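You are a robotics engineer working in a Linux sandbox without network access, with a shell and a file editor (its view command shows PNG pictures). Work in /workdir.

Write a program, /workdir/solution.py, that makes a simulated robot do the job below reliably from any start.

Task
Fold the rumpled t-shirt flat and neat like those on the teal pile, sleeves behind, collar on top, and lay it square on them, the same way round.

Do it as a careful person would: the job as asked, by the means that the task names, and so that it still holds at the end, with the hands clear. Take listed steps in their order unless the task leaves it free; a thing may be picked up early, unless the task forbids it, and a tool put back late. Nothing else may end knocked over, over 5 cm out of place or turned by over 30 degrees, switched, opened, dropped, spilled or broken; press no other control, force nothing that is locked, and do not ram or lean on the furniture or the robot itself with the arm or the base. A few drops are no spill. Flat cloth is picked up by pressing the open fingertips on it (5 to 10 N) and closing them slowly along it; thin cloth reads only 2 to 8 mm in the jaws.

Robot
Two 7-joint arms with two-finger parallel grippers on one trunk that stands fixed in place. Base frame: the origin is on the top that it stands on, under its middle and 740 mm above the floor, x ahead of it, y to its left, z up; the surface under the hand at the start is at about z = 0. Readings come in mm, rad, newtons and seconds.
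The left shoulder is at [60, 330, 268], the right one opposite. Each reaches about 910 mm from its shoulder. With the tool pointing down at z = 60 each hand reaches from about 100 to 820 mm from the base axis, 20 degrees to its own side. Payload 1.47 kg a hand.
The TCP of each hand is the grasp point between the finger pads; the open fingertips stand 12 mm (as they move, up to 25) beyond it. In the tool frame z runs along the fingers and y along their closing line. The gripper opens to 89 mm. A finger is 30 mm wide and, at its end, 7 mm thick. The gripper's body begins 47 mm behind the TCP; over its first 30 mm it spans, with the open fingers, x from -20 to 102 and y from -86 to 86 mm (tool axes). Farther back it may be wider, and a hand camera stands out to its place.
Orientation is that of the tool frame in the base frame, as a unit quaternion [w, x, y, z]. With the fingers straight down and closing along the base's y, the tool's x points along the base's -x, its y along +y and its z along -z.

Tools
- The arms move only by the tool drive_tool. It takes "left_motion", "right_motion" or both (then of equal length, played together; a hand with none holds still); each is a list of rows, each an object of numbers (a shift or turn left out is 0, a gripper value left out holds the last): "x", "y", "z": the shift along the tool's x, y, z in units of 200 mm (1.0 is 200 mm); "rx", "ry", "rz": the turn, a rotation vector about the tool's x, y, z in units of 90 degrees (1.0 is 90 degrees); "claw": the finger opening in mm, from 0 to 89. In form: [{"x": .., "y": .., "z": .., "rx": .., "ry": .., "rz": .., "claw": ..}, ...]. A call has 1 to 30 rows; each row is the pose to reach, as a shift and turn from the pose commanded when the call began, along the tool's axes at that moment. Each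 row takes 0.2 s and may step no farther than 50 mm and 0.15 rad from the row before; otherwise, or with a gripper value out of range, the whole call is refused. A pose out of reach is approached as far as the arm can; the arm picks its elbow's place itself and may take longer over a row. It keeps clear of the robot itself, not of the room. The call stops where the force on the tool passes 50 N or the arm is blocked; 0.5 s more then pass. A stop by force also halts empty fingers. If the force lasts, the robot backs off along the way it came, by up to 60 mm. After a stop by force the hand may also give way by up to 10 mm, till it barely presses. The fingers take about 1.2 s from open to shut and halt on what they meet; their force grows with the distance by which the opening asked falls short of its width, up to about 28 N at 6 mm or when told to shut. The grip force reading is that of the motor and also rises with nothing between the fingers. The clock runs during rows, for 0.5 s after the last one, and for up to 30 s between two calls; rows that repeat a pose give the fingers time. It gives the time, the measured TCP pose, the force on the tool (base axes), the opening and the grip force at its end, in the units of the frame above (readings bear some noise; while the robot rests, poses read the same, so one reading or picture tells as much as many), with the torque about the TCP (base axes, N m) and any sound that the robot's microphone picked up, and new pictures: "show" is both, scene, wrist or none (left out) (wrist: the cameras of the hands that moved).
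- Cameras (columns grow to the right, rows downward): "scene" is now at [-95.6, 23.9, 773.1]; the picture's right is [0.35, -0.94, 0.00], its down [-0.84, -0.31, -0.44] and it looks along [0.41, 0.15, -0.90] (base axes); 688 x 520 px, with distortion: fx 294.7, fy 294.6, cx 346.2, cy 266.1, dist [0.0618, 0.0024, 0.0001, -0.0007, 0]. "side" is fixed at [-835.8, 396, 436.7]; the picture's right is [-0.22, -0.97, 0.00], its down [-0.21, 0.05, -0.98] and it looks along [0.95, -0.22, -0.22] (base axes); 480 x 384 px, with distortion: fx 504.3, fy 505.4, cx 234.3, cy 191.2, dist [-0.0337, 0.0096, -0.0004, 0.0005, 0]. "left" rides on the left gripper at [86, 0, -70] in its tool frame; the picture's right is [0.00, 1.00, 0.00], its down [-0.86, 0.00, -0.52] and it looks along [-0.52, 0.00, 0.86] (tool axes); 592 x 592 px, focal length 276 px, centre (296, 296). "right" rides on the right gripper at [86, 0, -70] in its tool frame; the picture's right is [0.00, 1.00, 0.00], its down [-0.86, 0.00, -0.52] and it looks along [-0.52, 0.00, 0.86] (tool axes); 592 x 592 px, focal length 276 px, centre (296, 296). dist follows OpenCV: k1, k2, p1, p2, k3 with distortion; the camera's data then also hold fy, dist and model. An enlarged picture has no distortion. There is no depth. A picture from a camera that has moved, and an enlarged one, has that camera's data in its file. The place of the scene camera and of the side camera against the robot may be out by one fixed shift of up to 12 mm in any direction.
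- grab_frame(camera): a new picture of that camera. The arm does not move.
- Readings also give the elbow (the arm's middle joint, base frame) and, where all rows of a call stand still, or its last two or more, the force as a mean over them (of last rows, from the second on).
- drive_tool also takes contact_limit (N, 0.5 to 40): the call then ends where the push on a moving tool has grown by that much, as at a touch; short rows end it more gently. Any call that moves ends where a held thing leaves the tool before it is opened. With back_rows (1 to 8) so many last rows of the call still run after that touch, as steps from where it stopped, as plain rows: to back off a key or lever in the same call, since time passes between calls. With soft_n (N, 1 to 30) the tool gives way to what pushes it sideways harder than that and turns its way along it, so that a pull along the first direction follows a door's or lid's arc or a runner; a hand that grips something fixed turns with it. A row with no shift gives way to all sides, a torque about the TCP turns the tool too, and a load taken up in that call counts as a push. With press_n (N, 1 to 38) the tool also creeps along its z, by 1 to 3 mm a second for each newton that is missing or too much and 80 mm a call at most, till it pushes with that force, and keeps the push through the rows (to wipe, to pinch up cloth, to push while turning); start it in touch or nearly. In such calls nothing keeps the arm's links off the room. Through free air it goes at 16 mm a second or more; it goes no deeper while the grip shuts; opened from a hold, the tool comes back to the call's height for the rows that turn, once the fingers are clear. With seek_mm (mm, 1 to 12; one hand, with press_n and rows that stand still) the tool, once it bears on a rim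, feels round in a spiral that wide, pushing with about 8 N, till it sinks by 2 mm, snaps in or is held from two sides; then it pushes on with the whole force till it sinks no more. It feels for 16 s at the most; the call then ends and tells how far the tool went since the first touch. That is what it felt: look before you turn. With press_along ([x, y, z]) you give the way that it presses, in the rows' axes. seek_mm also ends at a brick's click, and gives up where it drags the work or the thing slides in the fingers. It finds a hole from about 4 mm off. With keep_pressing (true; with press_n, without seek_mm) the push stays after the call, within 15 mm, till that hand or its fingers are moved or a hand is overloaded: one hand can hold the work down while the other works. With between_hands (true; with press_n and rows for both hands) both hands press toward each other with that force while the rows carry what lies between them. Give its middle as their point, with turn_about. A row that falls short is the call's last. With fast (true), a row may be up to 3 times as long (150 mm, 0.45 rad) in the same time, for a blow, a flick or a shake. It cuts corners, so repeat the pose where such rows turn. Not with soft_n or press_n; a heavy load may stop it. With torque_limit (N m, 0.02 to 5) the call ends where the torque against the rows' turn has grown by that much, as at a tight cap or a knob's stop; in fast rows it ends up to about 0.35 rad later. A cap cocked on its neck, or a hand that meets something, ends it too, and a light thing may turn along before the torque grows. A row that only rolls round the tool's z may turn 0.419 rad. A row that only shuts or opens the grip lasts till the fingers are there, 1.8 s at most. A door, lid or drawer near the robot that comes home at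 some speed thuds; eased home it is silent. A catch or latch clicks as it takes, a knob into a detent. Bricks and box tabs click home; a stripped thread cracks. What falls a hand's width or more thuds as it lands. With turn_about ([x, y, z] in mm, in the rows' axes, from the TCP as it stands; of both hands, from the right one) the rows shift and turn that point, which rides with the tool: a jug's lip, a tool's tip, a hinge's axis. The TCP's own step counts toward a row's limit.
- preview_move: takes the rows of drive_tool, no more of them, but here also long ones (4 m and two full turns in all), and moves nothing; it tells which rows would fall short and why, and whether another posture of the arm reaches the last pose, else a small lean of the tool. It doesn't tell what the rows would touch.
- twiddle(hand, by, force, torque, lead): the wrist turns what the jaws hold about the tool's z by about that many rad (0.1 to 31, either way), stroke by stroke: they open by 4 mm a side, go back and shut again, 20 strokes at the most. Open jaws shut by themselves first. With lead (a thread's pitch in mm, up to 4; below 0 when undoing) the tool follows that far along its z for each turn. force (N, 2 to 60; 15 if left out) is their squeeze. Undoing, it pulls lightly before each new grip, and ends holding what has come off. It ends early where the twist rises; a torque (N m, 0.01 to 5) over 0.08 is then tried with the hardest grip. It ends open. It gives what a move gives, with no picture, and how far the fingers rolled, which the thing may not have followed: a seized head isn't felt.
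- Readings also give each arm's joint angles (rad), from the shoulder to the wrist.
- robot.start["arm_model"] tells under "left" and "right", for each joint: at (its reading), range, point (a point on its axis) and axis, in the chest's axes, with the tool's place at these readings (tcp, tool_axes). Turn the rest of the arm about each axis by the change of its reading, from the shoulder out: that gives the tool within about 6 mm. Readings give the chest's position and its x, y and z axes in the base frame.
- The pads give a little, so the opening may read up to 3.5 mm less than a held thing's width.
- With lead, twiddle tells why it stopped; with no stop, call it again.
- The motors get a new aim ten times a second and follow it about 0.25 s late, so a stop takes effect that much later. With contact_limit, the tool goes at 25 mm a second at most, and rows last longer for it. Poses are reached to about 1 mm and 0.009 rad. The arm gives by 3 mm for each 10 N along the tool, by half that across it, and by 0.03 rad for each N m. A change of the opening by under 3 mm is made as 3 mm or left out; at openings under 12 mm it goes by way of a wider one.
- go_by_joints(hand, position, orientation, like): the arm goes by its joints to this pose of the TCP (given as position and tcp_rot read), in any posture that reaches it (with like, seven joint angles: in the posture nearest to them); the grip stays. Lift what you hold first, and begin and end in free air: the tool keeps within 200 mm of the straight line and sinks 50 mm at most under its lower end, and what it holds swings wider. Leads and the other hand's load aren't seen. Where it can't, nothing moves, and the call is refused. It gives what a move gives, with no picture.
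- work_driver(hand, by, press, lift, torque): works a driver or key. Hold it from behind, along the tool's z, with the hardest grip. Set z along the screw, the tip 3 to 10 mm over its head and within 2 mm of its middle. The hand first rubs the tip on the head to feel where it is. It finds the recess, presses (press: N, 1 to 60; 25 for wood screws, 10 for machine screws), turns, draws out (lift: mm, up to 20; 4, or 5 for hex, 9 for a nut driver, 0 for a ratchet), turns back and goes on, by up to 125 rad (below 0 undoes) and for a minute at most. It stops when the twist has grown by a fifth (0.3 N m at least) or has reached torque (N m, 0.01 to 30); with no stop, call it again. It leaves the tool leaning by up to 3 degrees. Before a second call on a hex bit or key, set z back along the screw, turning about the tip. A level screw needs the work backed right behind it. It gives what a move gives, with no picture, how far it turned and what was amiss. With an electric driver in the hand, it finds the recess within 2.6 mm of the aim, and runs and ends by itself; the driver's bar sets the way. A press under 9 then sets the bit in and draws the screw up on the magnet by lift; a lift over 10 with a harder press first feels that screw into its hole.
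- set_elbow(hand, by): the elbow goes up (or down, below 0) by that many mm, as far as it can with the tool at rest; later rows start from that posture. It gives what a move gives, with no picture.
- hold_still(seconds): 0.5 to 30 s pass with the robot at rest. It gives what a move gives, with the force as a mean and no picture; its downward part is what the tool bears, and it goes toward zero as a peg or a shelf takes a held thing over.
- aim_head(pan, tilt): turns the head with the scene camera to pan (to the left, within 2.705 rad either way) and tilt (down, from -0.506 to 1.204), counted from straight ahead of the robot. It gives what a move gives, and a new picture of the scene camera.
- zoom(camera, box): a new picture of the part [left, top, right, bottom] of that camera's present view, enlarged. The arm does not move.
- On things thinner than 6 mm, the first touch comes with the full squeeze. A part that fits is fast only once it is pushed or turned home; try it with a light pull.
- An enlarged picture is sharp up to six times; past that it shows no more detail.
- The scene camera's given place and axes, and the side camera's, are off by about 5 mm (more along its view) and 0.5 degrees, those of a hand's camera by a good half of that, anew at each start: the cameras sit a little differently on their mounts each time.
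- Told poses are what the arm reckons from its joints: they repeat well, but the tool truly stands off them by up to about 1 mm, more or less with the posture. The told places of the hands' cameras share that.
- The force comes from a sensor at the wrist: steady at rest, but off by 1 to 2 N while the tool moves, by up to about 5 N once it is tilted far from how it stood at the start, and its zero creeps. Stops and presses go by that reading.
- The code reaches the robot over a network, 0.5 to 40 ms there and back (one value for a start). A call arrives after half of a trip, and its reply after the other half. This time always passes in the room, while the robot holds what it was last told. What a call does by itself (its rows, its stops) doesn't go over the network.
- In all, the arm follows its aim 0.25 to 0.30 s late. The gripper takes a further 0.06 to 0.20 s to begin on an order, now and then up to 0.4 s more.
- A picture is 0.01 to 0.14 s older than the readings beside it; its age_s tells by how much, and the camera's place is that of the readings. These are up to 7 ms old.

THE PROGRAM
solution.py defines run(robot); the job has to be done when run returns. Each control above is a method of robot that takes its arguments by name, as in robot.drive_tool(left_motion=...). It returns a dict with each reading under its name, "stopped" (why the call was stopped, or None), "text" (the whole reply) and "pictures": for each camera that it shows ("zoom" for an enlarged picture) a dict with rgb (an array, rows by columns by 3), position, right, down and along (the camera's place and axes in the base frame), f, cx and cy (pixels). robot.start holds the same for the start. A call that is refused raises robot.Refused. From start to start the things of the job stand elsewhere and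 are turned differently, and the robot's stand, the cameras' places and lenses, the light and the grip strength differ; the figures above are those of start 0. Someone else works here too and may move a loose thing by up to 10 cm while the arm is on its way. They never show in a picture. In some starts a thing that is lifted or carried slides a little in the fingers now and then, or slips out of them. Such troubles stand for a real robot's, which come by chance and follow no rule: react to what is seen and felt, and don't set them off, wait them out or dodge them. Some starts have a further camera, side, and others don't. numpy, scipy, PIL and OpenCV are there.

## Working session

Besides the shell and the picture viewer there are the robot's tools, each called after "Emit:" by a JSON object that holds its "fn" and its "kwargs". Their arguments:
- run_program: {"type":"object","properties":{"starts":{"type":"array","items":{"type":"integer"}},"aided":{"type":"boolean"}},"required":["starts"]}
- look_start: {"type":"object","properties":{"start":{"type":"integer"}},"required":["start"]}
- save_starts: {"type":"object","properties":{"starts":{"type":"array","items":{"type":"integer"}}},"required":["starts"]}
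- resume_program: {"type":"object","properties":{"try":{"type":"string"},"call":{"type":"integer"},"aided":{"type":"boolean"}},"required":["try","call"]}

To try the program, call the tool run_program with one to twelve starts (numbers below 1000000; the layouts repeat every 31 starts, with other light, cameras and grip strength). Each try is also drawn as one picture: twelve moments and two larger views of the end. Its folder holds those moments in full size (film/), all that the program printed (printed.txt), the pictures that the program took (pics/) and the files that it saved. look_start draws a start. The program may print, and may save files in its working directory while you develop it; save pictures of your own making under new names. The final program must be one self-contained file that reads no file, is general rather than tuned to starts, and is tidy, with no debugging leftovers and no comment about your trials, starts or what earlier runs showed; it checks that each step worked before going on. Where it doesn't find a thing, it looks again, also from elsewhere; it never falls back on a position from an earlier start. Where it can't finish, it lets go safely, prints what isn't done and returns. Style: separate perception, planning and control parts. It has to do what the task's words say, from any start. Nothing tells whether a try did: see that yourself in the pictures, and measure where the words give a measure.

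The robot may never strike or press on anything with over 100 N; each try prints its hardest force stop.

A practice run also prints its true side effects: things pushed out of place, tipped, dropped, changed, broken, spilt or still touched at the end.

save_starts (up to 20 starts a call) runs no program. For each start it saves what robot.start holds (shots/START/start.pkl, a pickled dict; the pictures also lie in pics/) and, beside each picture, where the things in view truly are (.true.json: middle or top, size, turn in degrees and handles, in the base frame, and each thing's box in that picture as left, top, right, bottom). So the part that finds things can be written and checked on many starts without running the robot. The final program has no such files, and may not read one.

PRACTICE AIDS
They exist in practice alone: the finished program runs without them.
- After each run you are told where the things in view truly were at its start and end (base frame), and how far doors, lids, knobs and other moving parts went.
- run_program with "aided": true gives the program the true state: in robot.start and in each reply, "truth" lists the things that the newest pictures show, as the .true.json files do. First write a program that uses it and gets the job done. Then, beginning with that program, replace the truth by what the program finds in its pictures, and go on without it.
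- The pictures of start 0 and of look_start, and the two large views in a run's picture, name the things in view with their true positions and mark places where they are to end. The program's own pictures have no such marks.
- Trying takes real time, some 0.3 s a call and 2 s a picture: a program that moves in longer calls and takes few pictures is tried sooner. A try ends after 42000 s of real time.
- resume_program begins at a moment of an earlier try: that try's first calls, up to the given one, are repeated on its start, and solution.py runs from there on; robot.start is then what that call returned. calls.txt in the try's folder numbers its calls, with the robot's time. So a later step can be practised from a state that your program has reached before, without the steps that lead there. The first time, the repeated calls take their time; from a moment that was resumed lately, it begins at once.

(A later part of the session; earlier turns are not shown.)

```bash
cd /workdir; cat src/c_arms.py
```

```text
# ================================================================ planning: the arms

FINGERTIP = 25          # from the TCP to the tips of the shut fingers
ROOM_X = (-170, 625)    # the arms keep between these, clear of the walls
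SAFE_GAP = 20           # least clearance of a planned move
MOST_SAG = 60           # of an elbow, before it is raised again
TRIES_PER_ROUTE = 5
ROLLS = np.arange(-60, 61, 15)
PITCHES = vec(-42, -24, -12, 0, 12, 24, 42)
LEANS = np.array(list(itertools.product(ROLLS, PITCHES)), float)

# The mast of the head and its foot, as balls.
MAST = np.array([(-150 * f, 0, 780 * f) for f in np.linspace(0, 0.9, 14)]
                + [(x, 0, 70) for x in (30, 55, 80)])
MAST_RADIUS = 18

# The balls that stand for an arm, from its column to its fingertips.
HAND_BALLS = np.array([(0, 0, -247, 40), (0, 0, -200, 40), (0, 0, -155, 40), (0, 0, -110, 42),
                       (0, 25, -75, 28), (0, -25, -75, 28), (86, 0, -85, 24), (55, 0, -110, 18),
                       (-45, 0, -120, 22), (0, 30, -28, 20), (0, -30, -28, 20), (0, 0, 5, 16)], float)
RADII = np.r_[[78] * 4, [72] * 2, [52] * 4, [48] * 2, [45] * 5, [40] * 2, HAND_BALLS[:, 3]]
TRUNK, LIMB, HAND = slice(0, 8), slice(6, None), slice(17, None)


def tool_axes(heading, roll, pitch, flip):
    """Tool orientations whose fingers close across the heading.

    Roll swings the fingertips to the left of the heading, pitch swings them against
    it; the camera lies along the heading, or opposite if flipped.
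    """
    angles = np.stack(np.broadcast_arrays(heading, roll, pitch), -1)
    down = np.diag([-1.0, 1, -1] if flip else [1.0, -1, -1])
    return Rotation.from_euler("ZXY", angles, degrees=True).as_matrix() @ down


class Arm:
    """Kinematics and shape of one arm; every method takes a batch of postures."""

    def __init__(self, start, hand):
        model, chest = start["arm_model"][hand], np.array(start["chest position"], float)
        self.zero, self.limits = np.array(model["at"]), np.array(model["range"])
        self.points, self.axes = np.array(model["point"]) + chest, unit(model["axis"])
        self.tcp = np.array(model["tcp"]) + chest
        self.tool = Rotation.from_matrix(np.array(model["tool_axes"]).T).as_matrix()
        self.skews = [np.cross(np.eye(3), axis) for axis in self.axes]
        self.shoulder = self.points[0]
        self.to_elbow = np.sign(self.axes[4] @ (self.points[3] - self.points[4]))
        self.roll_sense = -np.sign(self.axes[6] @ self.tool[:, 2])

    def forward(self, q):
        """TCP, tool axes, and the point and axis of each joint."""
        turn, shift = np.broadcast_to(np.eye(3), (len(q), 3, 3)), np.zeros((len(q), 3))
        points, axes = [], []
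        for i, skew in enumerate(self.skews):
            points.append(turn @ self.points[i] + shift)
            axes.append(turn @ self.axes[i])
            angle = (q[:, i] - self.zero[i])[:, None, None]
            turn = turn @ (np.eye(3) + np.sin(angle) * skew + (1 - np.cos(angle)) * (skew @ skew))
            shift = points[-1] - turn @ self.points[i]
        return turn @ self.tcp + shift, turn @ self.tool, np.stack(points, 1), np.stack(axes, 1)

    def solve(self, tcp, tool, q, steps, elbow_up):
        """Joint angles that reach the poses from q, and by how far they miss.

        Without elbow_up the joints take the least motion, as the robot's own do.
        """
        spare = np.broadcast_to(0.03 * elbow_up * np.eye(7)[2][:, None], (len(q), 7, 1))
        for _ in range(steps):
            at, axes, points, joints = self.forward(q)
            twist = 0.5 * np.cross(axes, tool, axis=1).sum(2)
            error = np.concatenate([(tcp - at) / 300, twist, -0.03 * q[:, 2:3]], 1)
            jacobian = np.concatenate([np.cross(joints, at[:, None] - points) / 300, joints, spare], 2)
            step = np.linalg.solve(jacobian @ jacobian.transpose(0, 2, 1) + 1e-4 * np.eye(7),
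                                   jacobian @ error[..., None])[..., 0]
            step *= np.minimum(1, 0.4 / (np.abs(step).max(1, keepdims=True) + 1e-9))
            q = np.clip(q + step, self.limits[:, 0] + 0.05, self.limits[:, 1] - 0.05)
        at, axes = self.forward(q)[:2]
        return q, norm(tcp - at) + 200 * np.linalg.norm(tool - axes, axis=(1, 2))

    def reach(self, tcp, tool, wrist=None):
        """Elbow-up postures; wrist is the camera's heading counted from the arm's own."""
        bearing = heading_of(tcp - 200 * tool[:, :, 2] - self.shoulder)
        if wrist is None:
            wrist = wrap(heading_of(tool[:, :, 0]) - bearing)
        q = np.tile(vec(0, -0.2, 0, 1.9, 0, 1.4, 0), (len(tcp), 1))
        q[:, 0] = np.radians(bearing) * np.sign(self.axes[0, 2])
        q[:, 6] = np.radians(wrist) * self.roll_sense
        return self.solve(tcp, tool, q, 14, True)

    def elbow_sag(self, q):
        """How far the elbow stands aside from its highest place."""
        points = self.forward(q[None])[2][0] - self.shoulder
        return abs(points[3] @ unit(np.cross(points[4], (0, 0, 1))))

    def straightened(self, a, b, splits=3):
        """Postures from a to b between which the tool keeps near the straight line."""
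        tcp, tool = self.forward(np.array([a, (a + b) / 2, b]))[:2]
        between = (tcp[0] + tcp[2]) / 2
        if norm(tcp[1] - between) < 45 or not splits:
            return [a, b]
        q, miss = self.solve(between[None], tool[1:2], (a + b)[None] / 2, 10, True)
        if miss[0] > 3:
            return [a, b]
        return self.straightened(a, q[0], splits - 1) + self.straightened(q[0], b, splits - 1)[1:]

    def balls(self, q):
        tcp, tool, points, axes = self.forward(q)
        shoulder, wrist, elbow = points[:, 0], points[:, 4], (points[:, 2] + points[:, 3]) / 2
        centres = ([shoulder * (1, 1, f) for f in (0.15, 0.4, 0.65, 0.9)]
                   + [shoulder + axes[:, 1] * d for d in (-35, 35)]
                   + [shoulder + (points[:, 2] - shoulder) * f for f in (0.25, 0.5, 0.75, 1)]
                   + [elbow + axes[:, 3] * d for d in (-55, 55)]
                   + [wrist + axes[:, 4] * self.to_elbow * d for d in (300, 240, 180, 120, 60)]
                   + [wrist + axes[:, 5] * d for d in (-30, 30)]
                   + [tcp + tool @ ball[:3] for ball in HAND_BALLS])
        return np.stack(centres, 1)


def own_gap(balls):
    """Clearance of an arm from the mast, its own trunk, the walls and the table."""
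    mast = norm(balls[:, LIMB, None] - MAST) - RADII[LIMB, None] - MAST_RADIUS
    trunk = norm(balls[:, HAND, None] - balls[:, None, TRUNK]) - RADII[HAND, None] - RADII[TRUNK]
    walls = np.minimum(balls[..., 0] - ROOM_X[0], ROOM_X[1] - balls[..., 0]) - RADII
    table = (balls[..., 2] - RADII)[:, 6:-3] + 10
    return np.min([mast.min((1, 2)), trunk.min((1, 2)), walls.min(1), table.min(1)], 0)


def touches(balls, pile):
    """Whether a hand would touch the pile."""
    hand = balls[:, HAND]
    outside = np.concatenate([np.abs(pile.local(hand)) - vec(PACK_LENGTH, PACK_WIDTH) / 2 - 4,
                              hand[..., 2:] - PILE_TOP], -1)
    return (norm(np.maximum(outside, 0)) < RADII[HAND] + 3).any(1)


def mutual_gaps(left, right):
    """Clearance between each posture of one arm and each of the other."""
    a, b = (balls.reshape(-1, 3).astype(np.float32) for balls in (left, right))
    squares = (a * a).sum(1)[:, None] + (b * b).sum(1) - 2 * a @ b.T
    apart = np.sqrt(np.maximum(squares, 0)) - np.tile(RADII, len(right)).astype(np.float32)
    apart = apart.reshape(len(left), len(RADII), -1) - RADII[:, None].astype(np.float32)
    return apart.min(1).reshape(len(left), len(right), -1).min(2)


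@dataclass
class Stop:
    """A place for the fingertips: of one hand, or of both with the left one gap ahead.

    The fingers close across the heading.  Roll and pitch are (least, best, most).
    """
    centre: np.ndarray
    heading: float
    gap: float = 0
    roll: tuple = (-60, 0, 60)
    pitch: tuple = (-45, 0, 45)

    def tip(self, hand):
        return self.centre + np.r_[toward(self.heading), 0] * SIDE[hand] * self.gap / 2


@dataclass
class Plan:
    """For each stop of a route the hands' (TCP, tool axes) on the way there.

    With them go the joint angles at both ends, and the side of each hand's camera.
    """
    legs: list
    first: dict
    last: dict
    flips: dict


def fill_in(route, hands):
    """The route with stops added between distant ones, and where its own stops lie."""
    filled, marks = [route[0]], [0]
    for before, stop in zip(route, route[1:]):
        longest = max(norm(stop.tip(h) - before.tip(h)) for h in hands)
        parts = int(max(longest / 130, abs(stop.heading - before.heading) / 30)) + 1
        for f in np.arange(1, parts + 1) / parts:
            filled.append(Stop(*(np.add(a, np.subtract(b, a) * f)
                                 for a, b in zip(vars(before).values(), vars(stop).values()))))
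        marks.append(len(filled) - 1)
    return filled, marks


def rows_between(start, goal, stride=47):
    """Poses in steps small enough for one row each, alike in number for both hands."""
    turns = {h: Rotation.from_matrix(start[h][1].T @ goal[h][1]).as_rotvec() for h in goal}
    count = max(int(max(norm(goal[h][0] - start[h][0]) / stride, norm(turns[h]) / 0.14)) + 1 for h in goal)
    return [{h: (start[h][0] + (goal[h][0] - start[h][0]) * f,
                 start[h][1] @ Rotation.from_rotvec(turns[h] * f).as_matrix()) for h in goal}
            for f in np.arange(1, count + 1) / count]


def crowding(gap):
    """The cost of coming this near to something."""
    return np.where(gap < SAFE_GAP, 1e4, (np.maximum(60 - gap, 0) / 10) ** 2)


def cheapest_leans(costs):
    """The cheapest sequence of leans that changes gradually: (cost, choices or None)."""
    grid = (len(ROLLS), len(PITCHES)) * costs[0].ndim
    totals = [costs[0].reshape(grid)]
    for cost in costs[1:]:
        best = totals[-1]
        for axis in range(len(grid)):
            shape = [5 if a == axis else 1 for a in range(len(grid))]
            best = ndimage.grey_erosion(best, structure=-vec(4, 1, 0, 1, 4).reshape(shape),
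                                        mode="constant", cval=1e5)
        totals.append(cost.reshape(grid) + best)
    if totals[-1].min() >= 1e4:
        return np.inf, None
    cells, chosen, change = np.moveaxis(np.indices(grid), 0, -1), [], 0
    for total in totals[::-1]:
        index = np.argmin(total + change)
        steps = np.abs(cells - np.unravel_index(index, grid))
        change = np.where(steps.max(-1) > 2, 1e5, (steps ** 2).sum(-1))
        chosen.append(np.unravel_index(index, costs[0].shape))
    return totals[-1].min(), chosen[::-1]


class Postures:
    """Chooses how the tools lean along a route, so that the arms reach and stay clear."""

    def __init__(self, start):
        self.arms, self.pile = {h: Arm(start, h) for h in HANDS}, None
        self.rest, self.aside = (
            {h: self.arms[h].reach(vec(x, y * SIDE[h], 410)[None], tool_axes(0, 0, 0, 0)[None])[0][0]
             for h in HANDS} for x, y in ((380, 400), (310, 580)))

    def discomfort(self, hand, q, balls):
        """The cost of postures of one arm: for being cramped, and for coming near to things."""
        off_axis = norm((balls[:, HAND][:, :2].mean(1) - self.arms[hand].shoulder)[:, :2]) - 70
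        awkward = np.maximum(np.c_[0.45 - q[:, 5], 0.5 - q[:, 3], q[:, 3] - 2.85], 0) @ (15, 20, 20)
        on_pile = 1e4 * touches(balls, self.pile) if self.pile else 0
        return crowding(np.minimum(own_gap(balls), off_axis)) + awkward + on_pile

    def options(self, hand, route, flip):
        """For each stop and each lean: its cost, pose, joint angles and balls."""
        arm = self.arms[hand]
        tips, headings = np.array([s.tip(hand) for s in route]), np.array([s.heading for s in route])
        ranges = np.array([(s.roll, s.pitch) for s in route], float)[:, None]
        allowed = ((LEANS > ranges[..., 0] - 5) & (LEANS < ranges[..., 2] + 5)).all(2)
        stop, lean = np.nonzero(allowed)
        tool = tool_axes(headings[stop], *LEANS[lean].T, flip)
        tcp = tips[stop] - FINGERTIP * tool[:, :, 2]
        wrist = headings + 180 * flip - heading_of(tips - arm.shoulder)
        q, miss = arm.reach(tcp, tool, (wrist + wrap(wrist[0]) - wrist[0])[stop])
        balls = arm.balls(q)
        leaning = ((LEANS[lean] - ranges[stop, 0, :, 1]) / (30, 15)) ** 2
        cost = self.discomfort(hand, q, balls) + leaning.sum(1)
        good = (miss < 1) & (cost < 1e4)
        return [tuple(a[good & (stop == k)] for a in (lean, cost, tcp, tool, q, balls))
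                for k in range(len(route))]

    @staticmethod
    def lean_costs(options, idle):
        """For each stop the cost of every choice of leans for the moving hands, or None."""
        tables = []
        for at_stop in zip(*options.values()):
            leans, costs, _, _, _, balls = zip(*at_stop)
            table = np.full((len(LEANS),) * len(leans), 1e5)
            if len(leans) == 2:
                table[np.ix_(*leans)] = costs[0][:, None] + costs[1] + crowding(mutual_gaps(*balls))
            else:
                table[leans[0]] = costs[0] + crowding(mutual_gaps(balls[0], idle)[:, 0])
            if table.min() >= 1e4:
                return None
            tables.append(table)
        return tables

    def least_gap(self, traces):
        """The least clearance while the arms pass through these postures together."""
        left, right = (self.arms[h].balls(np.array(traces[h])) for h in HANDS)
        apart = norm(left[:, :, None] - right[:, None]) - RADII[:, None] - RADII
        return min(apart.min(), own_gap(left).min(), own_gap(right).min())

    def foresee(self, poses, joints):
        """Follow the poses as the robot would, raising an elbow wherever it has sagged.

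        Gives for each pose the postures on the way (None if it is missed) and the raised elbows.
        """
        now = {h: [a[0] for a in self.arms[h].forward(joints[h][None])[:2]] for h in poses[0]}
        for goal in poses:
            traces = {h: [joints[h]] for h in HANDS}
            for row in rows_between(now, goal):
                for h in HANDS:
                    q = traces[h][-1][None]
                    if h in row:
                        q, miss = self.arms[h].solve(row[h][0][None], row[h][1][None], q, 3, False)
                        if miss[0] > 3:
                            yield None, []
                            return
                    traces[h].append(q[0])
            sagged = [h for h in goal if self.arms[h].elbow_sag(traces[h][-1]) > MOST_SAG]
            for h in HANDS:
                q = traces[h][-1][None]
                if h in sagged:
                    q = self.arms[h].solve(goal[h][0][None], goal[h][1][None], q, 10, True)[0]
                traces[h] = traces[h][1:] + [q[0]]
            now, joints = goal, {h: traces[h][-1] for h in HANDS}
            yield traces, sagged

    def track(self, poses, joints):
        """How many of the poses are reached clear of everything, and the joint angles there."""
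        for k, (traces, _) in enumerate(self.foresee(poses, joints)):
            if traces is None or self.least_gap(traces) < SAFE_GAP - 5:
                return k, joints
            joints = {h: traces[h][-1] for h in HANDS}
        return len(poses), joints

    def plan(self, route, hands, joints, flips=None):
        """A checked plan for a route, or None.

        With flips the hands go on from the given joint angles with their grip as it is.
        Without, they may start in any posture, and joints only tells of an idle arm.
        """
        route, marks = fill_in(route, hands)
        idle = self.arms[OTHER[hands[0]]].balls(joints[OTHER[hands[0]]][None])
        options = {(h, flip): self.options(h, route, flip)
                   for h in hands for flip in ([flips[h]] if flips else (0, 1))}
        options = {key: value for key, value in options.items() if all(len(o[0]) for o in value)}
        found = []
        for keys in itertools.product(*([key for key in options if key[0] == h] for h in hands)):
            costs = self.lean_costs({key[0]: options[key] for key in keys}, idle)
            if costs:
                found.append((*cheapest_leans(costs), keys, costs))
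        for _ in range(TRIES_PER_ROUTE):
            found = sorted((f for f in found if f[1]), key=lambda f: f[0])
            if not found:
                break
            _, cells, keys, costs = found[0]
            picks = [{key[0]: [a[options[key][k][0] == lean][0] for a in options[key][k][2:5]]
                      for key, lean in zip(keys, cell)} for k, cell in enumerate(cells)]
            poses = [{h: tuple(pick[h][:2]) for h in hands} for pick in picks]
            first = joints if flips else {**joints, **{h: picks[0][h][2] for h in hands}}
            reached, last = self.track(poses, first)
            if reached == len(poses):
                return Plan([poses[a + 1:b + 1] for a, b in zip([-1] + marks, marks)], first, last, dict(keys))
            for k in range(max(reached - 1, 0), reached + 1):
                for axis, lean in enumerate(cells[k]):
                    np.moveaxis(costs[k], axis, 0)[lean] += 15
            found[0] = (*cheapest_leans(costs), keys, costs)
        return None

    def swing(self, hand, start, goal, other, need):
        """The postures by which an empty hand swings clear to the goal, or None."""
        arm = self.arms[hand]
        for way in (arm.straightened(start, goal), np.linspace(start, goal, 4)):
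            trace = np.concatenate([np.linspace(a, b, 8) for a, b in zip(way, way[1:])])
            heights = arm.forward(trace)[0][:, 2]
            if (heights.min() >= min(130, heights[0] - 5, heights[-1] - 5)
                    and self.least_gap({hand: trace, OTHER[hand]: [other]}) >= need):
                return [(hand, q) for q in way[1:] if np.abs(goal - start).max() > 0.02]
        return None

    def swings(self, start, goal):
        """Swings (hand, joint angles) that take both empty hands to the goal, or None."""
        postures = [(start[h], self.rest[h], self.aside[h], goal[h]) for h in HANDS]
        need = min(SAFE_GAP - 5, self.least_gap({h: [start[h]] for h in HANDS}) - 5)
        queue, seen = [((0, 0), [])], {(0, 0)}
        for state, done in queue:
            for target, i in itertools.product((3, 1, 2), (0, 1)):
                after = state[:i] + (target,) + state[i + 1:]
                if after not in seen:
                    way = self.swing(HANDS[i], postures[i][state[i]], postures[i][target],
                                     postures[1 - i][state[1 - i]], need)
                    if way is not None:
                        if after == (3, 3):
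                            return done + way
                        seen.add(after)
                        queue.append((after, done + way))
        return None
```

```bash
cd /workdir; cat src/d_errands.py
```

```text
# ============================================================= planning: the errands

LEVEL = (-24, 0, 24)
UPRIGHT = dict(roll=(0, 0, 0), pitch=LEVEL)
SITES_TRIED = 12
FARTHEST = 560      # for cloth that both hands are to pick up again
OVERHANG = 100      # that the open shirt may hang over the table's far edge

# The hand camera's place, and the middle of its view beside the fingers, in the tool's axes.
CAMERA, CLEAR_VIEW, LOOK_HEIGHT = vec(86, 0, -70), vec(-0.23, 0, 0.973), 480

# Zigzags as (offset from the pack's middle, height of the fingertips).  Cloth that is
# lowered as fast as it is moved sideways lies down where it touches, and turns where
# the hands turn.
HALVING = [(-112, 265), (-102, 228), (100, 12)]
STACKING = [(82, 380), (57, 355), (-122, 183), (-16, 104), (84, 14)]
SIDE_PINCHES = (40, -94)    # along the pack
SIDE_LINE = 92              # across it


@dataclass
class Errand:
    """Pinch the cloth, carry it and lay it down.

    A landing is a list of stops: it starts with the cloth hanging, and its last two
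    take the opened hands away.  If widest is set, the cloth is first drawn taut.  The
    collar comes to lie to the left (1) or right (-1) of the landing's heading.
    """
    name: str
    hands: tuple
    pinch: Stop
    opening: float
    landings: callable
    widest: float = 0
    collar: int = 0
    landing: list = None
    plan: Plan = None


def stop_at(frame, across, height, gap=0, **lean):
    return Stop(raised(frame.world((0, across)), height), frame.heading, gap, **lean)


def uncrossed(heading):
    """A heading from the right hand to the left, counted so that a turn never crosses the arms."""
    return 90 + wrap(heading - 90)


def pair_pinches(places):
    """The ways to pinch two places at once: (stop, index of the left hand's place)."""
    ways = [(uncrossed(heading_of(places[i] - places[1 - i])), i) for i in (0, 1)]
    return [(Stop(raised(places.mean(0), 0), heading, norm(places[0] - places[1]), **UPRIGHT), i)
            for heading, i in sorted(ways, key=lambda way: abs(way[0] - 90)) if abs(heading - 90) < 140]


def zigzag(frame, sense, base, gap, path, least_roll):
    """A landing along a path that counts to the frame's left (sense 1) or right (-1)."""
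    *turns, (end, low) = path
    trailing = tuple(sorted(-sense * roll for roll in (least_roll, 33, 45)))
    return [stop_at(frame, sense * across, base + height, gap, pitch=LEVEL) for across, height in turns] + [
        stop_at(frame, sense * end, base + low, gap, roll=trailing, pitch=LEVEL),
        stop_at(frame, sense * (end + 20), base + low + 55, gap, roll=trailing, pitch=LEVEL),
        stop_at(frame, sense * end, base + 180, max(gap, 220))]


def drag(site, gap, hang, depth):
    """A landing that sets the cloth's lower edge down up to so far beyond the site, and draws the rest to it.

    What finds no room is heaped under the hands.
    """
    depth, top = min(depth, hang - 15), hang + 20
    path = [(-depth, top), (0, max(top - 1.08 * depth, 30)), (0, 25), (0, 80), (-25, 180)]
    return [stop_at(site, across, height, gap) for across, height in path]


class Planner:
    """Finds places on the table for each errand, and routes there that the arms can go."""

    def __init__(self, postures, table, pile):
        self.postures, self.pile, self.pack_sites = postures, pile, {}
        postures.pile = pile
        free = ~hull_mask(pile_points(pile, 15))
        feet = [(arm.shoulder, 70) for arm in postures.arms.values()] + [(ball, 50) for ball in MAST[-3:]]
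        for centre, radius in feet:
            free &= norm(GRID - centre[:2]) > radius
        self.clear = depth_inside(free & (GRID[..., 0] < ROOM_X[1]))
        self.room = depth_inside(free & table & (GRID[..., 0] < FARTHEST))
        self.sides = [(hand, side) for hand in HANDS for side in (1, -1)
                      if self.can(self.stacking(hand, side))]

    def can(self, route, hands=HANDS):
        return self.postures.plan(route, hands, self.postures.rest)

    def sites(self, footprint, fringe, headings, forward):
        """Frames with the footprint on the free table, the handiest first.

        The fringe may hang over the table's edge, but not lie on anything.
        """
        centres, found, tried = rectangle((140, 520), (-520, 520), 20), [], []
        for heading in headings:
            room, clear = (sample(layer, centres[:, None] + Frame(vec(0, 0), heading).world(spots)).min(1)
                           for layer, spots in ((self.room, footprint), (self.clear, fringe)))
            cost = (np.abs(centres - (forward, 0)) @ (1.3, 1) + 2 * abs(abs(heading) - 90)
                    - 3 * np.minimum(clear, 25))
            fits = (room > 0) & (clear > 0)
            found += [(c, Frame(centre, heading)) for c, centre in zip(cost[fits], centres[fits])]
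        for _, site in sorted(found, key=lambda f: f[0]):
            if all(site.heading != t.heading or norm(site.origin - t.origin) > 35 for t in tried):
                tried.append(site)
                yield site

    def pick(self, pinch, hands):
        """The stops down to a pinch, or None if the hands can't get there."""
        fingers = [Frame(pinch.tip(h)[:2], pinch.heading).world(rectangle((-5, 5), (-25, 25))) for h in hands]
        if pinch.centre[2] == 0 and not sample(self.clear, np.array(fingers)).all():
            return None
        above = Stop(pinch.centre + (0, 0, 170), pinch.heading, pinch.gap and max(pinch.gap, 200), (-30, 0, 30))
        stops = [above] + [replace(pinch, centre=pinch.centre + (0, 0, z)) for z in (70, 15)]
        return stops if self.can(stops, hands) else None

    def settle(self, errand):
        """The errand with the first landing that can be planned, or None."""
        pinch, pick = errand.pinch, self.pick(errand.pinch, errand.hands)
        landings = errand.landings(max(pinch.gap, 0.9 * errand.widest)) if pick else []
        for landing in itertools.islice(landings, SITES_TRIED):
            hover = replace(landing[0], gap=pinch.gap)
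            lift = replace(hover, centre=raised(pinch.centre, min(hover.centre[2], 330)), heading=pinch.heading)
            plan = self.can(pick + [lift, hover] + landing, errand.hands)
            if plan and all(self.postures.swings(end, self.postures.rest) is not None
                            for end in (plan.first, plan.last)):
                return replace(errand, landing=landing, plan=plan)
        return None

    def resettle(self, errand, gap, joints, hang=None, front_up=False):
        """The errand planned on from where the cloth hangs, for the hands' true gap, or None.

        A drag is fitted to the length that hangs.  A shirt that will land front up is not
        taken by its far end again, so that end may hang over the table's edge.
        """
        same = [replace(stop, gap=gap) for stop in errand.landing]
        site = Frame(same[-3].centre[:2], same[-3].heading)
        depth = norm(same[0].centre[:2] - site.origin)
        extras = (OVERHANG, OVERHANG / 2, 0) if front_up else (0,)
        fitted = [drag(site, gap, hang, depth + extra) for extra in extras] if hang else []
        for landing in itertools.islice(itertools.chain(fitted, [same], errand.landings(gap)), SITES_TRIED):
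            plan = self.postures.plan(same[:1] + landing, errand.hands, joints, errand.plan.flips)
            if plan:
                return replace(errand, landing=landing, plan=plan)
        return None

    # ------------------------------------------------------------------- landings

    def trails(self, heading, outward):
        """Landings that lay cloth out in a line behind the tip by which it hangs from one hand."""
        line = rectangle((-225, 235), (-75, 75))
        headings = [h for h in (90, -90, 70, -70, 110, -110) if abs(wrap(h - outward)) <= 110]
        for site in self.sites(line, np.r_[line, rectangle((-280, 280), (-40, 40))], headings, 320):
            yield [Stop(raised(site.world((along, 0)), height), heading + wrap(site.heading - outward))
                   for along, height in ((-270, 550), (225, 25), (225, 80), (225, 180))]

    def drags(self, gap, hang, width):
        """Landings that draw the cloth toward the robot, the long and handy ones first."""
        found = []
        for depth in np.arange(hang - 15, 180, -20):
            sites = self.sites(rectangle((-gap / 2, gap / 2), (35 - depth, 10)),
                               rectangle((-width / 2, width / 2), (-depth, 35)), (90, 75, 105), 260)
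            found += [(abs(site.origin[1]) + 2 * abs(site.heading - 90) - 3 * depth, drag(site, gap, hang, depth))
                      for site in itertools.islice(sites, 5)]
        return filter(self.can, (landing for _, landing in sorted(found, key=lambda f: f[0])))

    def halvings(self, gap, collar, onward):
        """Landings that halve the shirt where the onward errand can take it up."""
        body, whole = rectangle((-125, 125), (-105, 105)), rectangle((-200, 200), (-115, 115))
        headings = np.arange(15, 166, 15) if onward == self.stack else (0, 15, 30, 150, 165, 180)
        for site in itertools.islice(self.sites(body, whole, headings, 330), 45):
            landing, key = zigzag(site, -collar, 0, gap, HALVING, 0), (*site.origin, site.heading, collar, onward)
            if key not in self.pack_sites:
                pack = Frame(site.origin, site.heading + 90 * collar)
                self.pack_sites[key] = bool(self.can(landing) and onward(pack))
            if self.pack_sites[key]:
                yield landing

    def stacking(self, collar_hand, side):
        """The landing on the pile for a pack held at its left (side 1) or right (-1)."""
        ahead = SIDE[collar_hand]
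        frame = Frame(self.pile.world((np.mean(SIDE_PINCHES), 0)), uncrossed(self.pile.heading + 90 - 90 * ahead))
        return zigzag(frame, side * ahead, PILE_TOP, np.ptp(SIDE_PINCHES), STACKING, 15)

    @staticmethod
    def side_pinch(pack, collar_hand, side):
        return Stop(raised(pack.world((np.mean(SIDE_PINCHES), side * SIDE_LINE)), 0),
                    uncrossed(pack.heading + 90 - 90 * SIDE[collar_hand]), np.ptp(SIDE_PINCHES), **UPRIGHT)

    # -------------------------------------------------------------------- errands

    def draw_out(self, place, heading, height=0):
        """Hang the shirt from one point and lay it out in a line."""
        hands = sorted(HANDS, key=lambda h: SIDE[h] * (self.pile.origin[1] - 0.3 * place[1]))
        return first_of(self.settle(Errand("draw out", (hand,), Stop(raised(place, height), turned, **UPRIGHT), 50,
                                           lambda _, turned=turned: self.trails(turned, heading)))
                        for hand in hands for turned in heading + vec(0, 45, -45, 90))

    def spread(self, ends):
        """Hold the shirt taut by its ends and lay what hangs between them out flat."""
        return first_of(self.settle(Errand("spread", HANDS, pinch, 45, lambda gap: self.drags(gap, 300, gap + 30),
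                                           SLEEVE_SPAN)) for pinch, _ in pair_pinches(ends))

    def lay(self, places, by_hem):
        """Hold the shirt by its hem or its shoulders and lay it out open."""
        hang, widest, collar = (BODY_LENGTH, BODY_WIDTH, -1) if by_hem else (BODY_LENGTH - 15, SHOULDER_SPAN + 35, 1)
        return first_of(self.settle(Errand("lay", HANDS, pinch, 45, lambda gap: self.drags(gap, hang, 390),
                                           widest, collar)) for pinch, _ in pair_pinches(places))

    def halve(self, fold, onward):
        """Lift the open shirt by its fold line and lay it down with the lower half underneath."""
        def errand(pinch, collar):
            return Errand("halve", HANDS, pinch, 45, lambda gap: self.halvings(gap, collar, onward),
                          FOLD_SPAN + 25, collar)
        return first_of(self.settle(errand(pinch, 1 if left_place else -1))
                        for pinch, left_place in pair_pinches(fold.world([(0, FOLD_SPAN / 2), (0, -FOLD_SPAN / 2)])))

    def turn(self, pack):
        """Lift the halved shirt by its fold and lay it down so that it can be stacked."""
        return self.halve(Frame(pack.world((14 - PACK_LENGTH / 2, 0)), pack.heading), self.stack)

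    def stack(self, pack):
        """Hold the halved shirt along one side and lay it on the pile with both sides under."""
        return first_of(self.settle(Errand("stack", HANDS, self.side_pinch(pack, *way), 45,
                                           lambda _, way=way: [self.stacking(*way)])) for way in self.sides)


def first_of(candidates):
    return next((c for c in candidates if c is not None), None)


def plan_look(postures, place):
    """A hand and the joint angles of both arms for looking down on a place, or None."""
    turns = np.array(list(itertools.product(range(-180, 180, 30), range(-30, 31, 15), range(-36, 13, 12))))
    tool, found = tool_axes(*turns.T, 0), []
    sight = tool @ CLEAR_VIEW
    tcp = raised(place, 0) + sight * LOOK_HEIGHT / sight[:, 2:] - tool @ CAMERA
    slant = np.degrees(np.arccos(np.minimum(-sight[:, 2], 1)))
    for hand, away in itertools.product(HANDS, (postures.rest, postures.aside)):
        arm, other = postures.arms[hand], postures.arms[OTHER[hand]].balls(away[OTHER[hand]][None])
        q, miss = arm.reach(tcp, tool)
        balls = arm.balls(q)
        in_view = np.maximum(260 - norm(balls[:, :HAND.start, :2] - place), 0) * (balls[:, :HAND.start, 2] < 400)
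        cost = (postures.discomfort(hand, q, balls) + crowding(mutual_gaps(balls, other)[:, 0]) + (slant / 6) ** 2
                + 3 * np.abs(np.sin(np.radians(turns[:, 0]))) + np.abs(turns[:, 0]) / 60 + in_view.sum(1) / 100
                + 3 * (away is postures.aside) - SIDE[hand] * place[1] / 150 + 1e4 * (miss > 1))
        found += [(cost[k], hand, {**away, hand: q[k]}) for k in np.argsort(cost)[:3] if cost[k] < 1e3]
    return first_of((hand, joints) for _, hand, joints in sorted(found, key=lambda f: f[0])
                    if postures.swings(postures.rest, joints) is not None)
```

```bash
cd /workdir; cat src/e_control.py; cat dev/overlay.py dev/x11.py dev/model.py build.sh
```

```text
# ========================================================================= control

HOLDING = 0.8       # least opening with cloth in the jaws
TWO_LAYERS = 5.0    # and with both layers of the halved shirt
STRETCH = 0.9       # newtons for each mm by which taut cloth is stretched


class Mishap(Exception):
    """A step did not go as planned; the next look decides how to go on."""


class Unfinished(Exception):
    """The job can't be completed."""


class Body:
    """Moves the robot and keeps its latest readings."""

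    def __init__(self, robot, postures):
        self.robot, self.postures, self.now = robot, postures, dict(robot.start)
        self.head = np.array(robot.start["pictures"]["scene"]["position"])

    def call(self, tool, **arguments):
        try:
            reply = getattr(self.robot, tool)(**arguments)
        except self.robot.Refused as refusal:
            raise Mishap(f"{tool} was refused: {refusal}") from refusal
        self.now.update(reply)
        return reply

    def joints(self):
        return {h: np.array(self.now[h + "_joint angles"]) for h in HANDS}

    def pose(self, hand):
        turn = Rotation.from_quat(np.roll(self.now[hand + "_tcp_rot"], -1))
        return np.array(self.now[hand + "_position"]), turn.as_matrix()

    def tip(self, hand):
        tcp, tool = self.pose(hand)
        return tcp + FINGERTIP * tool[:, 2]

    def holds(self, hand):
        return HOLDING < self.now[hand + "_opening"] < 20

    def picture(self, hand):
        return self.call("grab_frame", camera=hand)["pictures"][hand]

    def row(self, hand, pose, claw):
        tcp, tool = self.pose(hand)
        shift = tool.T @ (pose[0] - tcp) / 200
        turn = Rotation.from_matrix(tool.T @ pose[1]).as_rotvec() / (np.pi / 2)
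        row = dict(zip(("x", "y", "z", "rx", "ry", "rz"), np.r_[shift, turn].tolist()))
        return row if claw is None else {**row, "claw": claw}

    def drive(self, goals, stride=47, claw=None, **options):
        """Move through the poses; returns why the robot stopped early, if it did."""
        starts = [{h: self.pose(h) for h in goals[0]}] + goals
        rows = [row for a, b in zip(starts, goals) for row in rows_between(a, b, stride)]
        for i in range(0, len(rows), 30):
            motions = {h + "_motion": [self.row(h, row[h], claw) for row in rows[i:i + 30]] for h in goals[0]}
            stopped = self.call("drive_tool", **motions, **options)["stopped"]
            if stopped:
                return stopped
        return None

    def follow(self, goals, stride=47, claw=None):
        """Move through the poses with the elbows kept up, and make sure of arriving."""
        if all(norm(self.pose(h)[0] - tcp) < 2 and np.allclose(self.pose(h)[1], tool, atol=0.03)
               for goal in goals for h, (tcp, tool) in goal.items()):
            return
        raises = [sagged for _, sagged in self.postures.foresee(goals, self.joints())]
        count = next((k + 1 for k, sagged in enumerate(raises) if sagged), len(goals))
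        stopped = self.drive(goals[:count], stride, claw)
        if stopped or any(norm(self.pose(h)[0] - tcp) > 15 for h, (tcp, _) in goals[count - 1].items()):
            raise Mishap(stopped or "an arm fell short")
        for hand in goals[0]:
            if self.postures.arms[hand].elbow_sag(self.joints()[hand]) > 0.8 * MOST_SAG:
                self.call("set_elbow", hand=hand, by=150)
        if goals[count:]:
            self.follow(goals[count:], stride, claw)

    def shifted(self, shifts):
        return [{h: (self.pose(h)[0] + shift, self.pose(h)[1]) for h, shift in shifts.items()}]

    def grip(self, hands, openings, **options):
        self.call("drive_tool", **{h + "_motion": [{"claw": float(w)} for w in openings] for h in hands}, **options)

    def assume(self, joints):
        """Take both empty hands to these postures."""
        swings = self.postures.swings(self.joints(), joints)
        if swings is None:
            raise Mishap("the arms have no clear way")
        for hand, goal in swings:
            self.swing(hand, goal)

    def swing(self, hand, goal):
        """Go to a posture by the joints, or by rows along the same way if the robot finds none."""
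        tcps, tools = self.postures.arms[hand].forward(np.linspace(self.joints()[hand], goal, 9)[1:])[:2]
        try:
            stopped = self.call("go_by_joints", hand=hand, position=tcps[-1].tolist(), like=goal.tolist(),
                                orientation=np.roll(Rotation.from_matrix(tools[-1]).as_quat(), 1).tolist())["stopped"]
        except Mishap:
            stopped = self.follow([{hand: pose} for pose in zip(tcps, tools)])
        if stopped:
            raise Mishap(stopped)

    def glance(self, point):
        """A picture from the head, turned toward a point."""
        sight = point - self.head
        return self.call("aim_head", pan=np.radians(heading_of(sight)).item(),
                         tilt=min(np.arctan2(-sight[2], norm(sight[:2])).item(), 1.2))["pictures"]["scene"]

    def pinch(self, hands, opening, force=7):
        """Press the fingertips on the cloth and close them slowly along it."""
        self.grip(hands, [opening] * 7 + list(opening * vec(0.75, 0.5, 0.25, 0)), press_n=force)
        for _ in range(2):
            for hand in hands:
                if self.now[hand + "_opening"] > 12:
                    self.grip([hand], self.now[hand + "_opening"] * vec(0.5, 0), press_n=force)
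        self.check_hold(hands)

    def take_both_layers(self, hands):
        """Pinch again, wider and harder, with each hand that has only the upper layer."""
        for opening in (56, 66):
            thin = [h for h in hands if self.now[h + "_opening"] < TWO_LAYERS]
            if thin:
                self.grip(thin, [opening])
                self.pinch(thin, opening, 10)

    def check_hold(self, hands):
        if not all(self.holds(h) for h in hands):
            raise Mishap("a hand has no cloth")

    def tauten(self, widest):
        """Move the hands apart till the cloth pulls, then ease it; returns their gap."""
        line = self.tip("left") - self.tip("right")
        if widest > norm(line):
            self.drive(self.shifted({h: SIDE[h] * unit(line) * (widest - norm(line)) / 2 for h in HANDS}),
                       4.5, contact_limit=3)
        pull = np.mean([-SIDE[h] * unit(line) @ self.now[h + "_contact_force"] for h in HANDS])
        if pull > 1.5:
            self.follow(self.shifted({h: -SIDE[h] * unit(line) * (pull / STRETCH + 4) / 2 for h in HANDS}))
        return norm(self.tip("left") - self.tip("right"))

    def let_go(self):
        """Open the hands that are shut, low over the table if they can get there, and raise them."""
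        hands = [h for h in HANDS if self.now[h + "_opening"] < 20]
        back = min(0, 360 - max([self.tip(h)[0] for h in hands], default=0))
        for height, pull in ((100, back), (100, 0), (200, 0)):
            down = self.shifted({h: vec(pull, 0, min(height - self.tip(h)[2], 0)) for h in hands})
            if any(self.holds(h) for h in hands) and self.postures.track(down, self.joints())[0]:
                self.drive(down)
                break
        if hands:
            self.grip(hands, [50])
        up = {h: vec(0, 0, 170 - self.tip(h)[2]) for h in HANDS if self.tip(h)[2] < 160}
        if up:
            self.drive(self.shifted(up))


# ========================================================================= the job

ROUNDS = 30
MOST_LAYS = 3       # in a row, before the shirt is drawn out anew


class Job:
    """Looks, chooses the errand that brings the shirt nearest to done, and runs it."""

    def __init__(self, robot):
        self.postures = Postures(robot.start)
        self.body = Body(robot, self.postures)
        self.table = self.planner = self.place = None
        self.done, self.misses = [], 0

    def look(self, place):
        """A picture from above a place."""
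        found = plan_look(self.postures, place[:2] + 25 * min(self.misses, 2) * toward(130 * self.misses))
        if found is None:
            raise Mishap("there is no pose to look from")
        hand, joints = found
        self.body.assume(joints)
        if self.body.now[hand + "_opening"] < 80:
            self.body.grip([hand], [89])
        return self.body.picture(hand)

    def sweep(self):
        """Pictures of the table from more and more places."""
        for place in ((340, 330), (340, -330)):
            yield self.look(place)
        for place in ((300, 0), (260, 560), (260, -560), (450, 200), (450, -200)):
            if self.table is None or sample(self.table, place):
                yield self.look(place)

    def survey(self):
        """Find the table and the pile."""
        pictures = []
        for picture in self.sweep():
            pictures.append(picture)
            if len(pictures) > 1:
                self.table = find_table(View(pictures, 0))
                pile = first_of(find_pile([p]) for p in pictures[::-1])
                if pile and self.table is not None and self.measure_pile(pile.origin):
                    return
        raise Unfinished("the pile was not found")

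    def measure_pile(self, place):
        """Take the pile's place from straight above; returns whether it was found."""
        pile = find_pile([self.look(place)])
        if pile and norm(pile.origin - place) > 40:
            pile = find_pile([self.look(pile.origin)])
        if pile:
            self.planner = Planner(self.postures, self.table, pile)
        return pile is not None

    def find_shirt(self):
        """The loose shirt seen from above, or None if it is not on the table."""
        def spot(pictures):
            if View(pictures, PILE_TOP - 5).bare(pile_points(self.planner.pile, -25)):
                self.survey()
            return Shirt.find(pictures, self.table, self.planner.pile)

        first = [] if self.place is None else [self.look(self.place)]
        for picture in itertools.chain(first, self.sweep()):
            shirt, pictures = spot([picture]), [picture]
            if shirt and norm(shirt.middle - picture["position"][:2]) > 150:
                pictures = [self.look(shirt.middle)]
                shirt = spot(pictures)
            if shirt and len(shirt.hidden()) > 0.1 * len(shirt.outline.points):
                shirt = spot(pictures + [self.look(shirt.hidden().mean(0))])
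            if shirt:
                return shirt
        return None

    def lays_in_a_row(self):
        return len(list(itertools.takewhile(lambda errand: errand.name == "lay", self.done[::-1])))

    def options(self, shirt):
        """The errands that would help, best first; None for those that can't be planned."""
        if shirt is None:
            pile = self.planner.pile
            yield self.planner.draw_out(pile.world((55, 50)), pile.heading, PILE_TOP + 15)
            return
        names = [errand.name for errand in self.done]
        if names and self.done[-1].collar and self.misses < 3:
            yield from self.next_steps(shirt, self.done[-1])
        if self.lays_in_a_row() < MOST_LAYS and self.misses < 2:
            for by_hem, places in ((False, shirt.shoulders()), (True, shirt.hem())):
                if places is not None:
                    yield self.planner.lay(places, by_hem)
        ends = np.array([shirt.inward(end, 18 + 8 * self.misses)[0] for end in shirt.ends()])
        if names[-1:] == ["draw out"] and norm(ends[0] - ends[1]) > 270 and self.misses < 2:
            yield self.planner.spread(ends)
        tips = shirt.tips()
        for k in range(len(tips)):
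            yield self.planner.draw_out(*shirt.inward(tips[(k + self.misses) % len(tips)], 18))

    def next_steps(self, shirt, last):
        """The errands that follow on a shirt which was laid out open or halved."""
        heading = last.landing[0].heading + 90 * last.collar
        if last.name == "halve":
            pack = shirt.pack(heading)
            if pack and self.measure_pile(self.planner.pile.origin):
                yield self.planner.stack(pack) or self.planner.turn(pack)
            return
        body = shirt.body(heading)
        fold = body and shirt.fold_line(body)
        if fold:
            yield self.planner.halve(fold, self.planner.stack) or self.planner.halve(fold, self.planner.turn)
        elif body and self.lays_in_a_row() < MOST_LAYS + 2:
            by_hem = last.collar > 0
            places = shirt.end_places(body, -last.collar, HEM_SPAN if by_hem else SHOULDER_SPAN)
            yield None if places is None else self.planner.lay(places, by_hem)

    def adjust(self, errand):
        """Draw the hanging shirt taut, and fit the landing to how it hangs."""
        body, hang = self.body, ()
        gap = body.tauten(errand.widest)
        body.check_hold(HANDS)
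        if errand.name == "lay":
            left, right = body.tip("left"), body.tip("right")
            hang = hanging(body.glance((left + right) / 2 - (0, 0, 200)), left, right)
        errand = self.planner.resettle(errand, gap, body.joints(), *hang)
        if errand is None:
            raise Mishap("there is no way to lay the shirt down")
        return errand

    def carry_out(self, errand, shirt):
        body, hands = self.body, errand.hands
        above, near, down, lift, hover = errand.plan.legs[:5]
        body.assume(errand.plan.first)
        if shirt and View([body.picture(h) for h in hands], 4).bare(shirt.core):
            raise Mishap("the shirt has been moved")
        body.follow(above + near + down, 40, errand.opening)
        body.pinch(hands, errand.opening)
        if errand.name == "stack":
            body.take_both_layers(hands)
        body.follow(lift + hover)
        body.check_hold(hands)
        if errand.widest:
            errand = self.adjust(errand)
        self.place = (errand.landing[0].centre + errand.landing[-3].centre)[:2] / 2
        *lay, withdraw, rise = errand.plan.legs[-len(errand.landing):]
        for leg in lay:
            body.follow(leg, 28 if errand.name in ("halve", "stack") else 40)
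            body.check_hold(hands)
        body.grip(hands, [28 if errand.name == "stack" else 40])
        self.done.append(errand)
        body.follow(withdraw + rise, 30)

    def advance(self):
        """Do one errand; returns whether the job is done after it."""
        if self.planner is None:
            self.survey()
        shirt = self.find_shirt()
        errand = first_of(self.options(shirt))
        if errand is None:
            raise Unfinished("no way was found to take hold of the shirt")
        self.carry_out(errand, shirt)
        self.misses = 0
        if errand.name != "stack":
            return False
        faults = stack_faults([self.look(self.planner.pile.origin)], self.planner.pile)
        if faults:
            print("The shirt has to be folded again:", " and ".join(faults))
        return not faults

    def finish(self):
        for _ in range(ROUNDS):
            try:
                if self.advance():
                    return
            except Mishap as mishap:
                print("Trying again:", mishap)
                self.misses += 1
                self.body.let_go()
        raise Unfinished("the shirt would not come out neat")


def run(robot):
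    job = Job(robot)
    try:
        job.finish()
        print("The shirt lies folded on the pile.")
    except (Unfinished, Mishap) as reason:
        print("The shirt is not folded on the pile:", reason)


# ---- development overlay
import os, pickle, time
DEV = dict(t0=time.time(), n=0, truth=None, hook=None, calls=0, legs=0)
try:
    START = int(os.path.basename(os.getcwd()).split('start')[1].split('_')[0])
except Exception:
    START = -1
_print = print
def print(*a):
    head = f"[{DEV.get('t', 0):.0f}s/{time.time() - DEV['t0']:.0f}/#{DEV['calls']}]"
    if START >= 0:
        with open('log.txt', 'a') as f: _print(head, *a, file=f)
    else: _print(head, *a, flush=True)
def keep(tag, pic, **more):
    DEV['n'] += 1
    if START >= 0 or DEV.get('dir'):
        name = f"{DEV.get('dir', '.')}/{DEV['n']:03d}_{tag.replace(' ', '')}"
        cv2.imwrite(name + '.png', pic['rgb'][..., ::-1])
        pickle.dump(dict(pic={k: v for k, v in pic.items() if k != 'rgb'}, truth=DEV['truth'], **more), open(name + '.pkl', 'wb'))
_call = Body.call
def call(self, tool, **k):
    DEV['calls'] += 1
    r = _call(self, tool, **k); DEV['t'] = r.get('t', DEV.get('t', 0))
    if r.get('truth'): DEV['truth'] = r['truth']
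    if r.get('stopped'): print('   stopped:', r['stopped'])
    for line in r.get('text', '').split('\n'):
        if tool != 'set_elbow' and any(w in line for w in ('reach', 'sound', 'slid', 'thud')): print('   !', line[:200])
    return r
Body.call = call
def state(b, tag):
    print('  ', tag, *[f"{h[0]}: {b.tip(h).round()} o={b.now[h + '_opening']} F={b.now[h + '_contact_force']}" for h in HANDS])
def true_shirt():
    return next((t for t in DEV['truth'] or [] if t['name'] == 'teal t-shirt'), None)
def scene(job, tag, at):
    b = job.body
    if DEV['hook']: return DEV['hook'](tag)
    d = np.array(at, float) - (-100, 0, 780); pan, tilt = np.arctan2(d[1], d[0] + 60), min(1.2, np.arctan2(-d[2], norm(d[:2])))
    if abs(pan - b.now['head pan, tilt'][0]) + abs(tilt - b.now['head pan, tilt'][1]) > 0.35: b.call('aim_head', pan=float(pan), tilt=float(tilt))
    keep(tag + '_scene', b.call('zoom', camera='scene', box=[140, 105, 548, 415])['pictures']['zoom'])
_look = Job.look
def look(self, place):
    p = _look(self, place); pile = self.planner and self.planner.pile; e = self.done[-1] if self.done else None
    keep('look', p, pile=pile and (pile.origin, pile.heading), last=e.name if e else 'start', heading=e and e.landing[0].heading + 90 * e.collar); return p
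Job.look = look
_mp = Job.measure_pile
def measure_pile(self, place):
    r = _mp(self, place)
    print('pile', r and (self.planner.pile.origin.round(1), round(self.planner.pile.heading, 1), self.planner.sides), [(t['centre'], t['yaw'] + 90) for t in DEV['truth'] or [] if t['name'].startswith('folded')])
    return r
Job.measure_pile = measure_pile
def brief(x):
    return (x.origin.round().tolist(), round(float(x.heading))) if isinstance(x, Frame) else (None if x is None else np.round(x).tolist())
def logged(name):
    f = getattr(Shirt, name)
    def g(self, *a):
        r = f(self, *a); print('     ', name, brief(r)); return r
    setattr(Shirt, name, g)
for _n in ('shoulders', 'hem', 'body', 'fold_line', 'end_places', 'pack', 'print_in'): logged(_n)
_options = Job.options
def options(self, shirt):
    if shirt:
        e = shirt.ends(); t = true_shirt()
        print(f"shirt (picture {DEV['n']}) at {shirt.middle.round()} area {len(shirt.cells) * 4 / 100:.0f} seen {shirt.outline.seen.mean():.2f} len {norm(e[0] - e[1]):.0f}")
        if START >= 0:
            with open('states.txt', 'a') as f: f.write(f"{DEV['n']}\n")
        if t: print('      truth', {k: t[k] for k in ('own_corners', 'neck', 'top_z')})
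    for e in _options(self, shirt):
        if e is None: print('   an option has no plan')
        yield e
Job.options = options
_co = Job.carry_out
def carry_out(self, e, shirt):
    print('ERRAND', e.name, e.collar, e.hands, 'pinch', e.pinch.centre.round(), round(e.pinch.heading), round(e.pinch.gap), 'landing', e.landing[0].centre.round(), e.landing[-3].centre.round(), round(e.landing[0].heading), e.plan.flips)
    DEV.update(job=self, errand=e, legs=0)
    _co(self, e, shirt)
Job.carry_out = carry_out
_pinch = Body.pinch
def pinch(self, hands, opening):
    try: _pinch(self, hands, opening)
    finally:
        state(self, 'pinched'); DEV['legs'] = 1
        if DEV['hook']: DEV['hook']('pinched')
        elif DEV['errand'].name in ('halve', 'stack'):
            for h in hands: keep('pinched_' + h, self.picture(h))
Body.pinch = pinch
_ch = Body.check_hold
def check_hold(self, hands):
    if DEV['legs']:
        DEV['legs'] += 1; e = DEV['errand']; state(self, 'held')
        if DEV['hook'] or e.name in ('halve', 'stack') or DEV['legs'] == (3 if e.widest else 2):
            scene(DEV['job'], e.name, raised(e.landing[0].centre, 170))
            if e.name == 'stack' and not DEV['hook']: keep('held', self.picture(hands[0]))
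    _ch(self, hands)
Body.check_hold = check_hold
_sf = stack_faults
def stack_faults(pictures, pile):
    r = _sf(pictures, pile); t = true_shirt(); print('STACKED', r, t)
    if t: print('   local corners', pile.local(np.array(t.get('corners', [[0, 0]]))).round().tolist(), 'neck', pile.local(np.array(t['neck'])).round())
    return r


# ---- experiment 11
ROUNDS = 9
def pack(self, heading):
    fold = straight_line(self.outline.facing(heading + 180), 120)
    if fold is None: print('      no fold edge'); return None
    frame = Frame(fold.origin, heading + wrap(2 * (fold.heading - 90 - heading)) / 2)
    middle, cells = self.print_in(frame), frame.local(self.cells)
    if middle is None: return None
    length = cells[np.abs(cells[:, 1] - middle[1]) < 70, 0].max()
    pack = Frame(frame.world((length / 2, middle[1])), frame.heading); t = true_shirt()
    print(f'      PACK {brief(pack)} length {length:.0f} print {middle[0]:.0f} covers {self.covers(pack, (-90, 60), (-135, 135))}', t and ('neck', brief(pack.local(np.array(t['neck']))), 'own', brief(pack.local(np.array(t['own_corners'])))))
    return pack if abs(length - PACK_LENGTH) < 40 else None
Shirt.pack = pack
_adv = Job.advance
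def advance(self):
    r = _adv(self)
    if self.done[-1].name == 'stack': scene(self, 'final', raised(self.planner.pile.origin, 50)); return True
    return r
Job.advance = advance
_init = Job.__init__
def init(self, robot):
    resumed = robot.start.get('t', 0) > 5
    if 'arm_model' not in robot.start: robot.start['arm_model'] = MODEL
    _init(self, robot)
    if resumed:
        global ROUNDS
        ROUNDS = 3; print('resumed', sorted(robot.start))
        self.done = [Errand('lay', HANDS, None, 0, None, 0, -1, [Stop(vec(0, 0, 0), 90)])]; self.place = vec(300, -160)
Job.__init__ = init

MODEL = {"left": {"at": [0.85259, -0.28205, -0.19111, 2.11674, -0.05358, 1.30184, -2.45865], "range": [[-3.05433, 3.05433], [-2.02458, 2.05949], [-3.05433, 3.05433], [-0.05236, 3.15905], [-3.05433, 3.05433], [-1.65806, 3.10669], [-3.05433, 3.05433]], "point": [[60.0, 330.0, 0.0], [60.0, 330.0, 0.0], [6.3, 391.4, 281.5], [46.4, 360.7, 295.8], [321.1, 142.5, 279.6], [321.1, 142.5, 279.6], [380.0, 94.4, 182.6]], "axis": [[0.0, 0.0, -1.0], [0.753, 0.6581, 0.0], [0.1831, -0.2095, -0.9605], [0.6192, 0.7835, -0.0529], [-0.7477, 0.6088, 0.2652], [0.6311, 0.7757, -0.0012], [0.0004, 0.0013, 1.0]], "slides": [False, False, False, False, False, False, False], "tcp": [380.0, 94.2, 32.8], "tool_axes": [[-1.0, 0.0, 0.0004], [0.0, 1.0, -0.0013], [-0.0004, -0.0013, -1.0]]}, "right": {"at": [1.37061, -0.62797, -0.81716, 2.20156, -0.44872, 1.41756, -2.40908], "range": [[-3.05433, 3.05433], [-2.02458, 2.05949], [-3.05433, 3.05433], [-0.05236, 3.15905], [-3.05433, 3.05433], [-1.65806, 3.10669], [-3.05433, 3.05433]], "point": [[60.0, -330.0, 0.0], [60.0, -330.0, 0.0], [25.8, -498.7, 237.1], [69.1, -477.8, 258.2], [351.2, -269.4, 275.0], [351.2, -269.4, 275.0], [407.7, -218.6, 178.0]], "axis": [[0.0, 0.0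, 1.0], [-0.98, 0.1988, 0.0], [-0.1168, -0.5757, 0.8092], [-0.5533, 0.7144, 0.4284], [0.7349, 0.6607, -0.1527], [-0.6686, 0.7436, -0.0004], [0.0002, -0.0004, -1.0]], "slides": [False, False, False, False, False, False, False], "tcp": [407.8, -218.6, 28.2], "tool_axes": [[-1.0, 0.0002, -0.0002], [0.0002, 1.0, -0.0004], [0.0002, -0.0004, -1.0]]}}
#!/bin/bash
# build.sh out [overlay files...]
out=$1; shift; cd /workdir; cat src/*.py "$@" > $out
```

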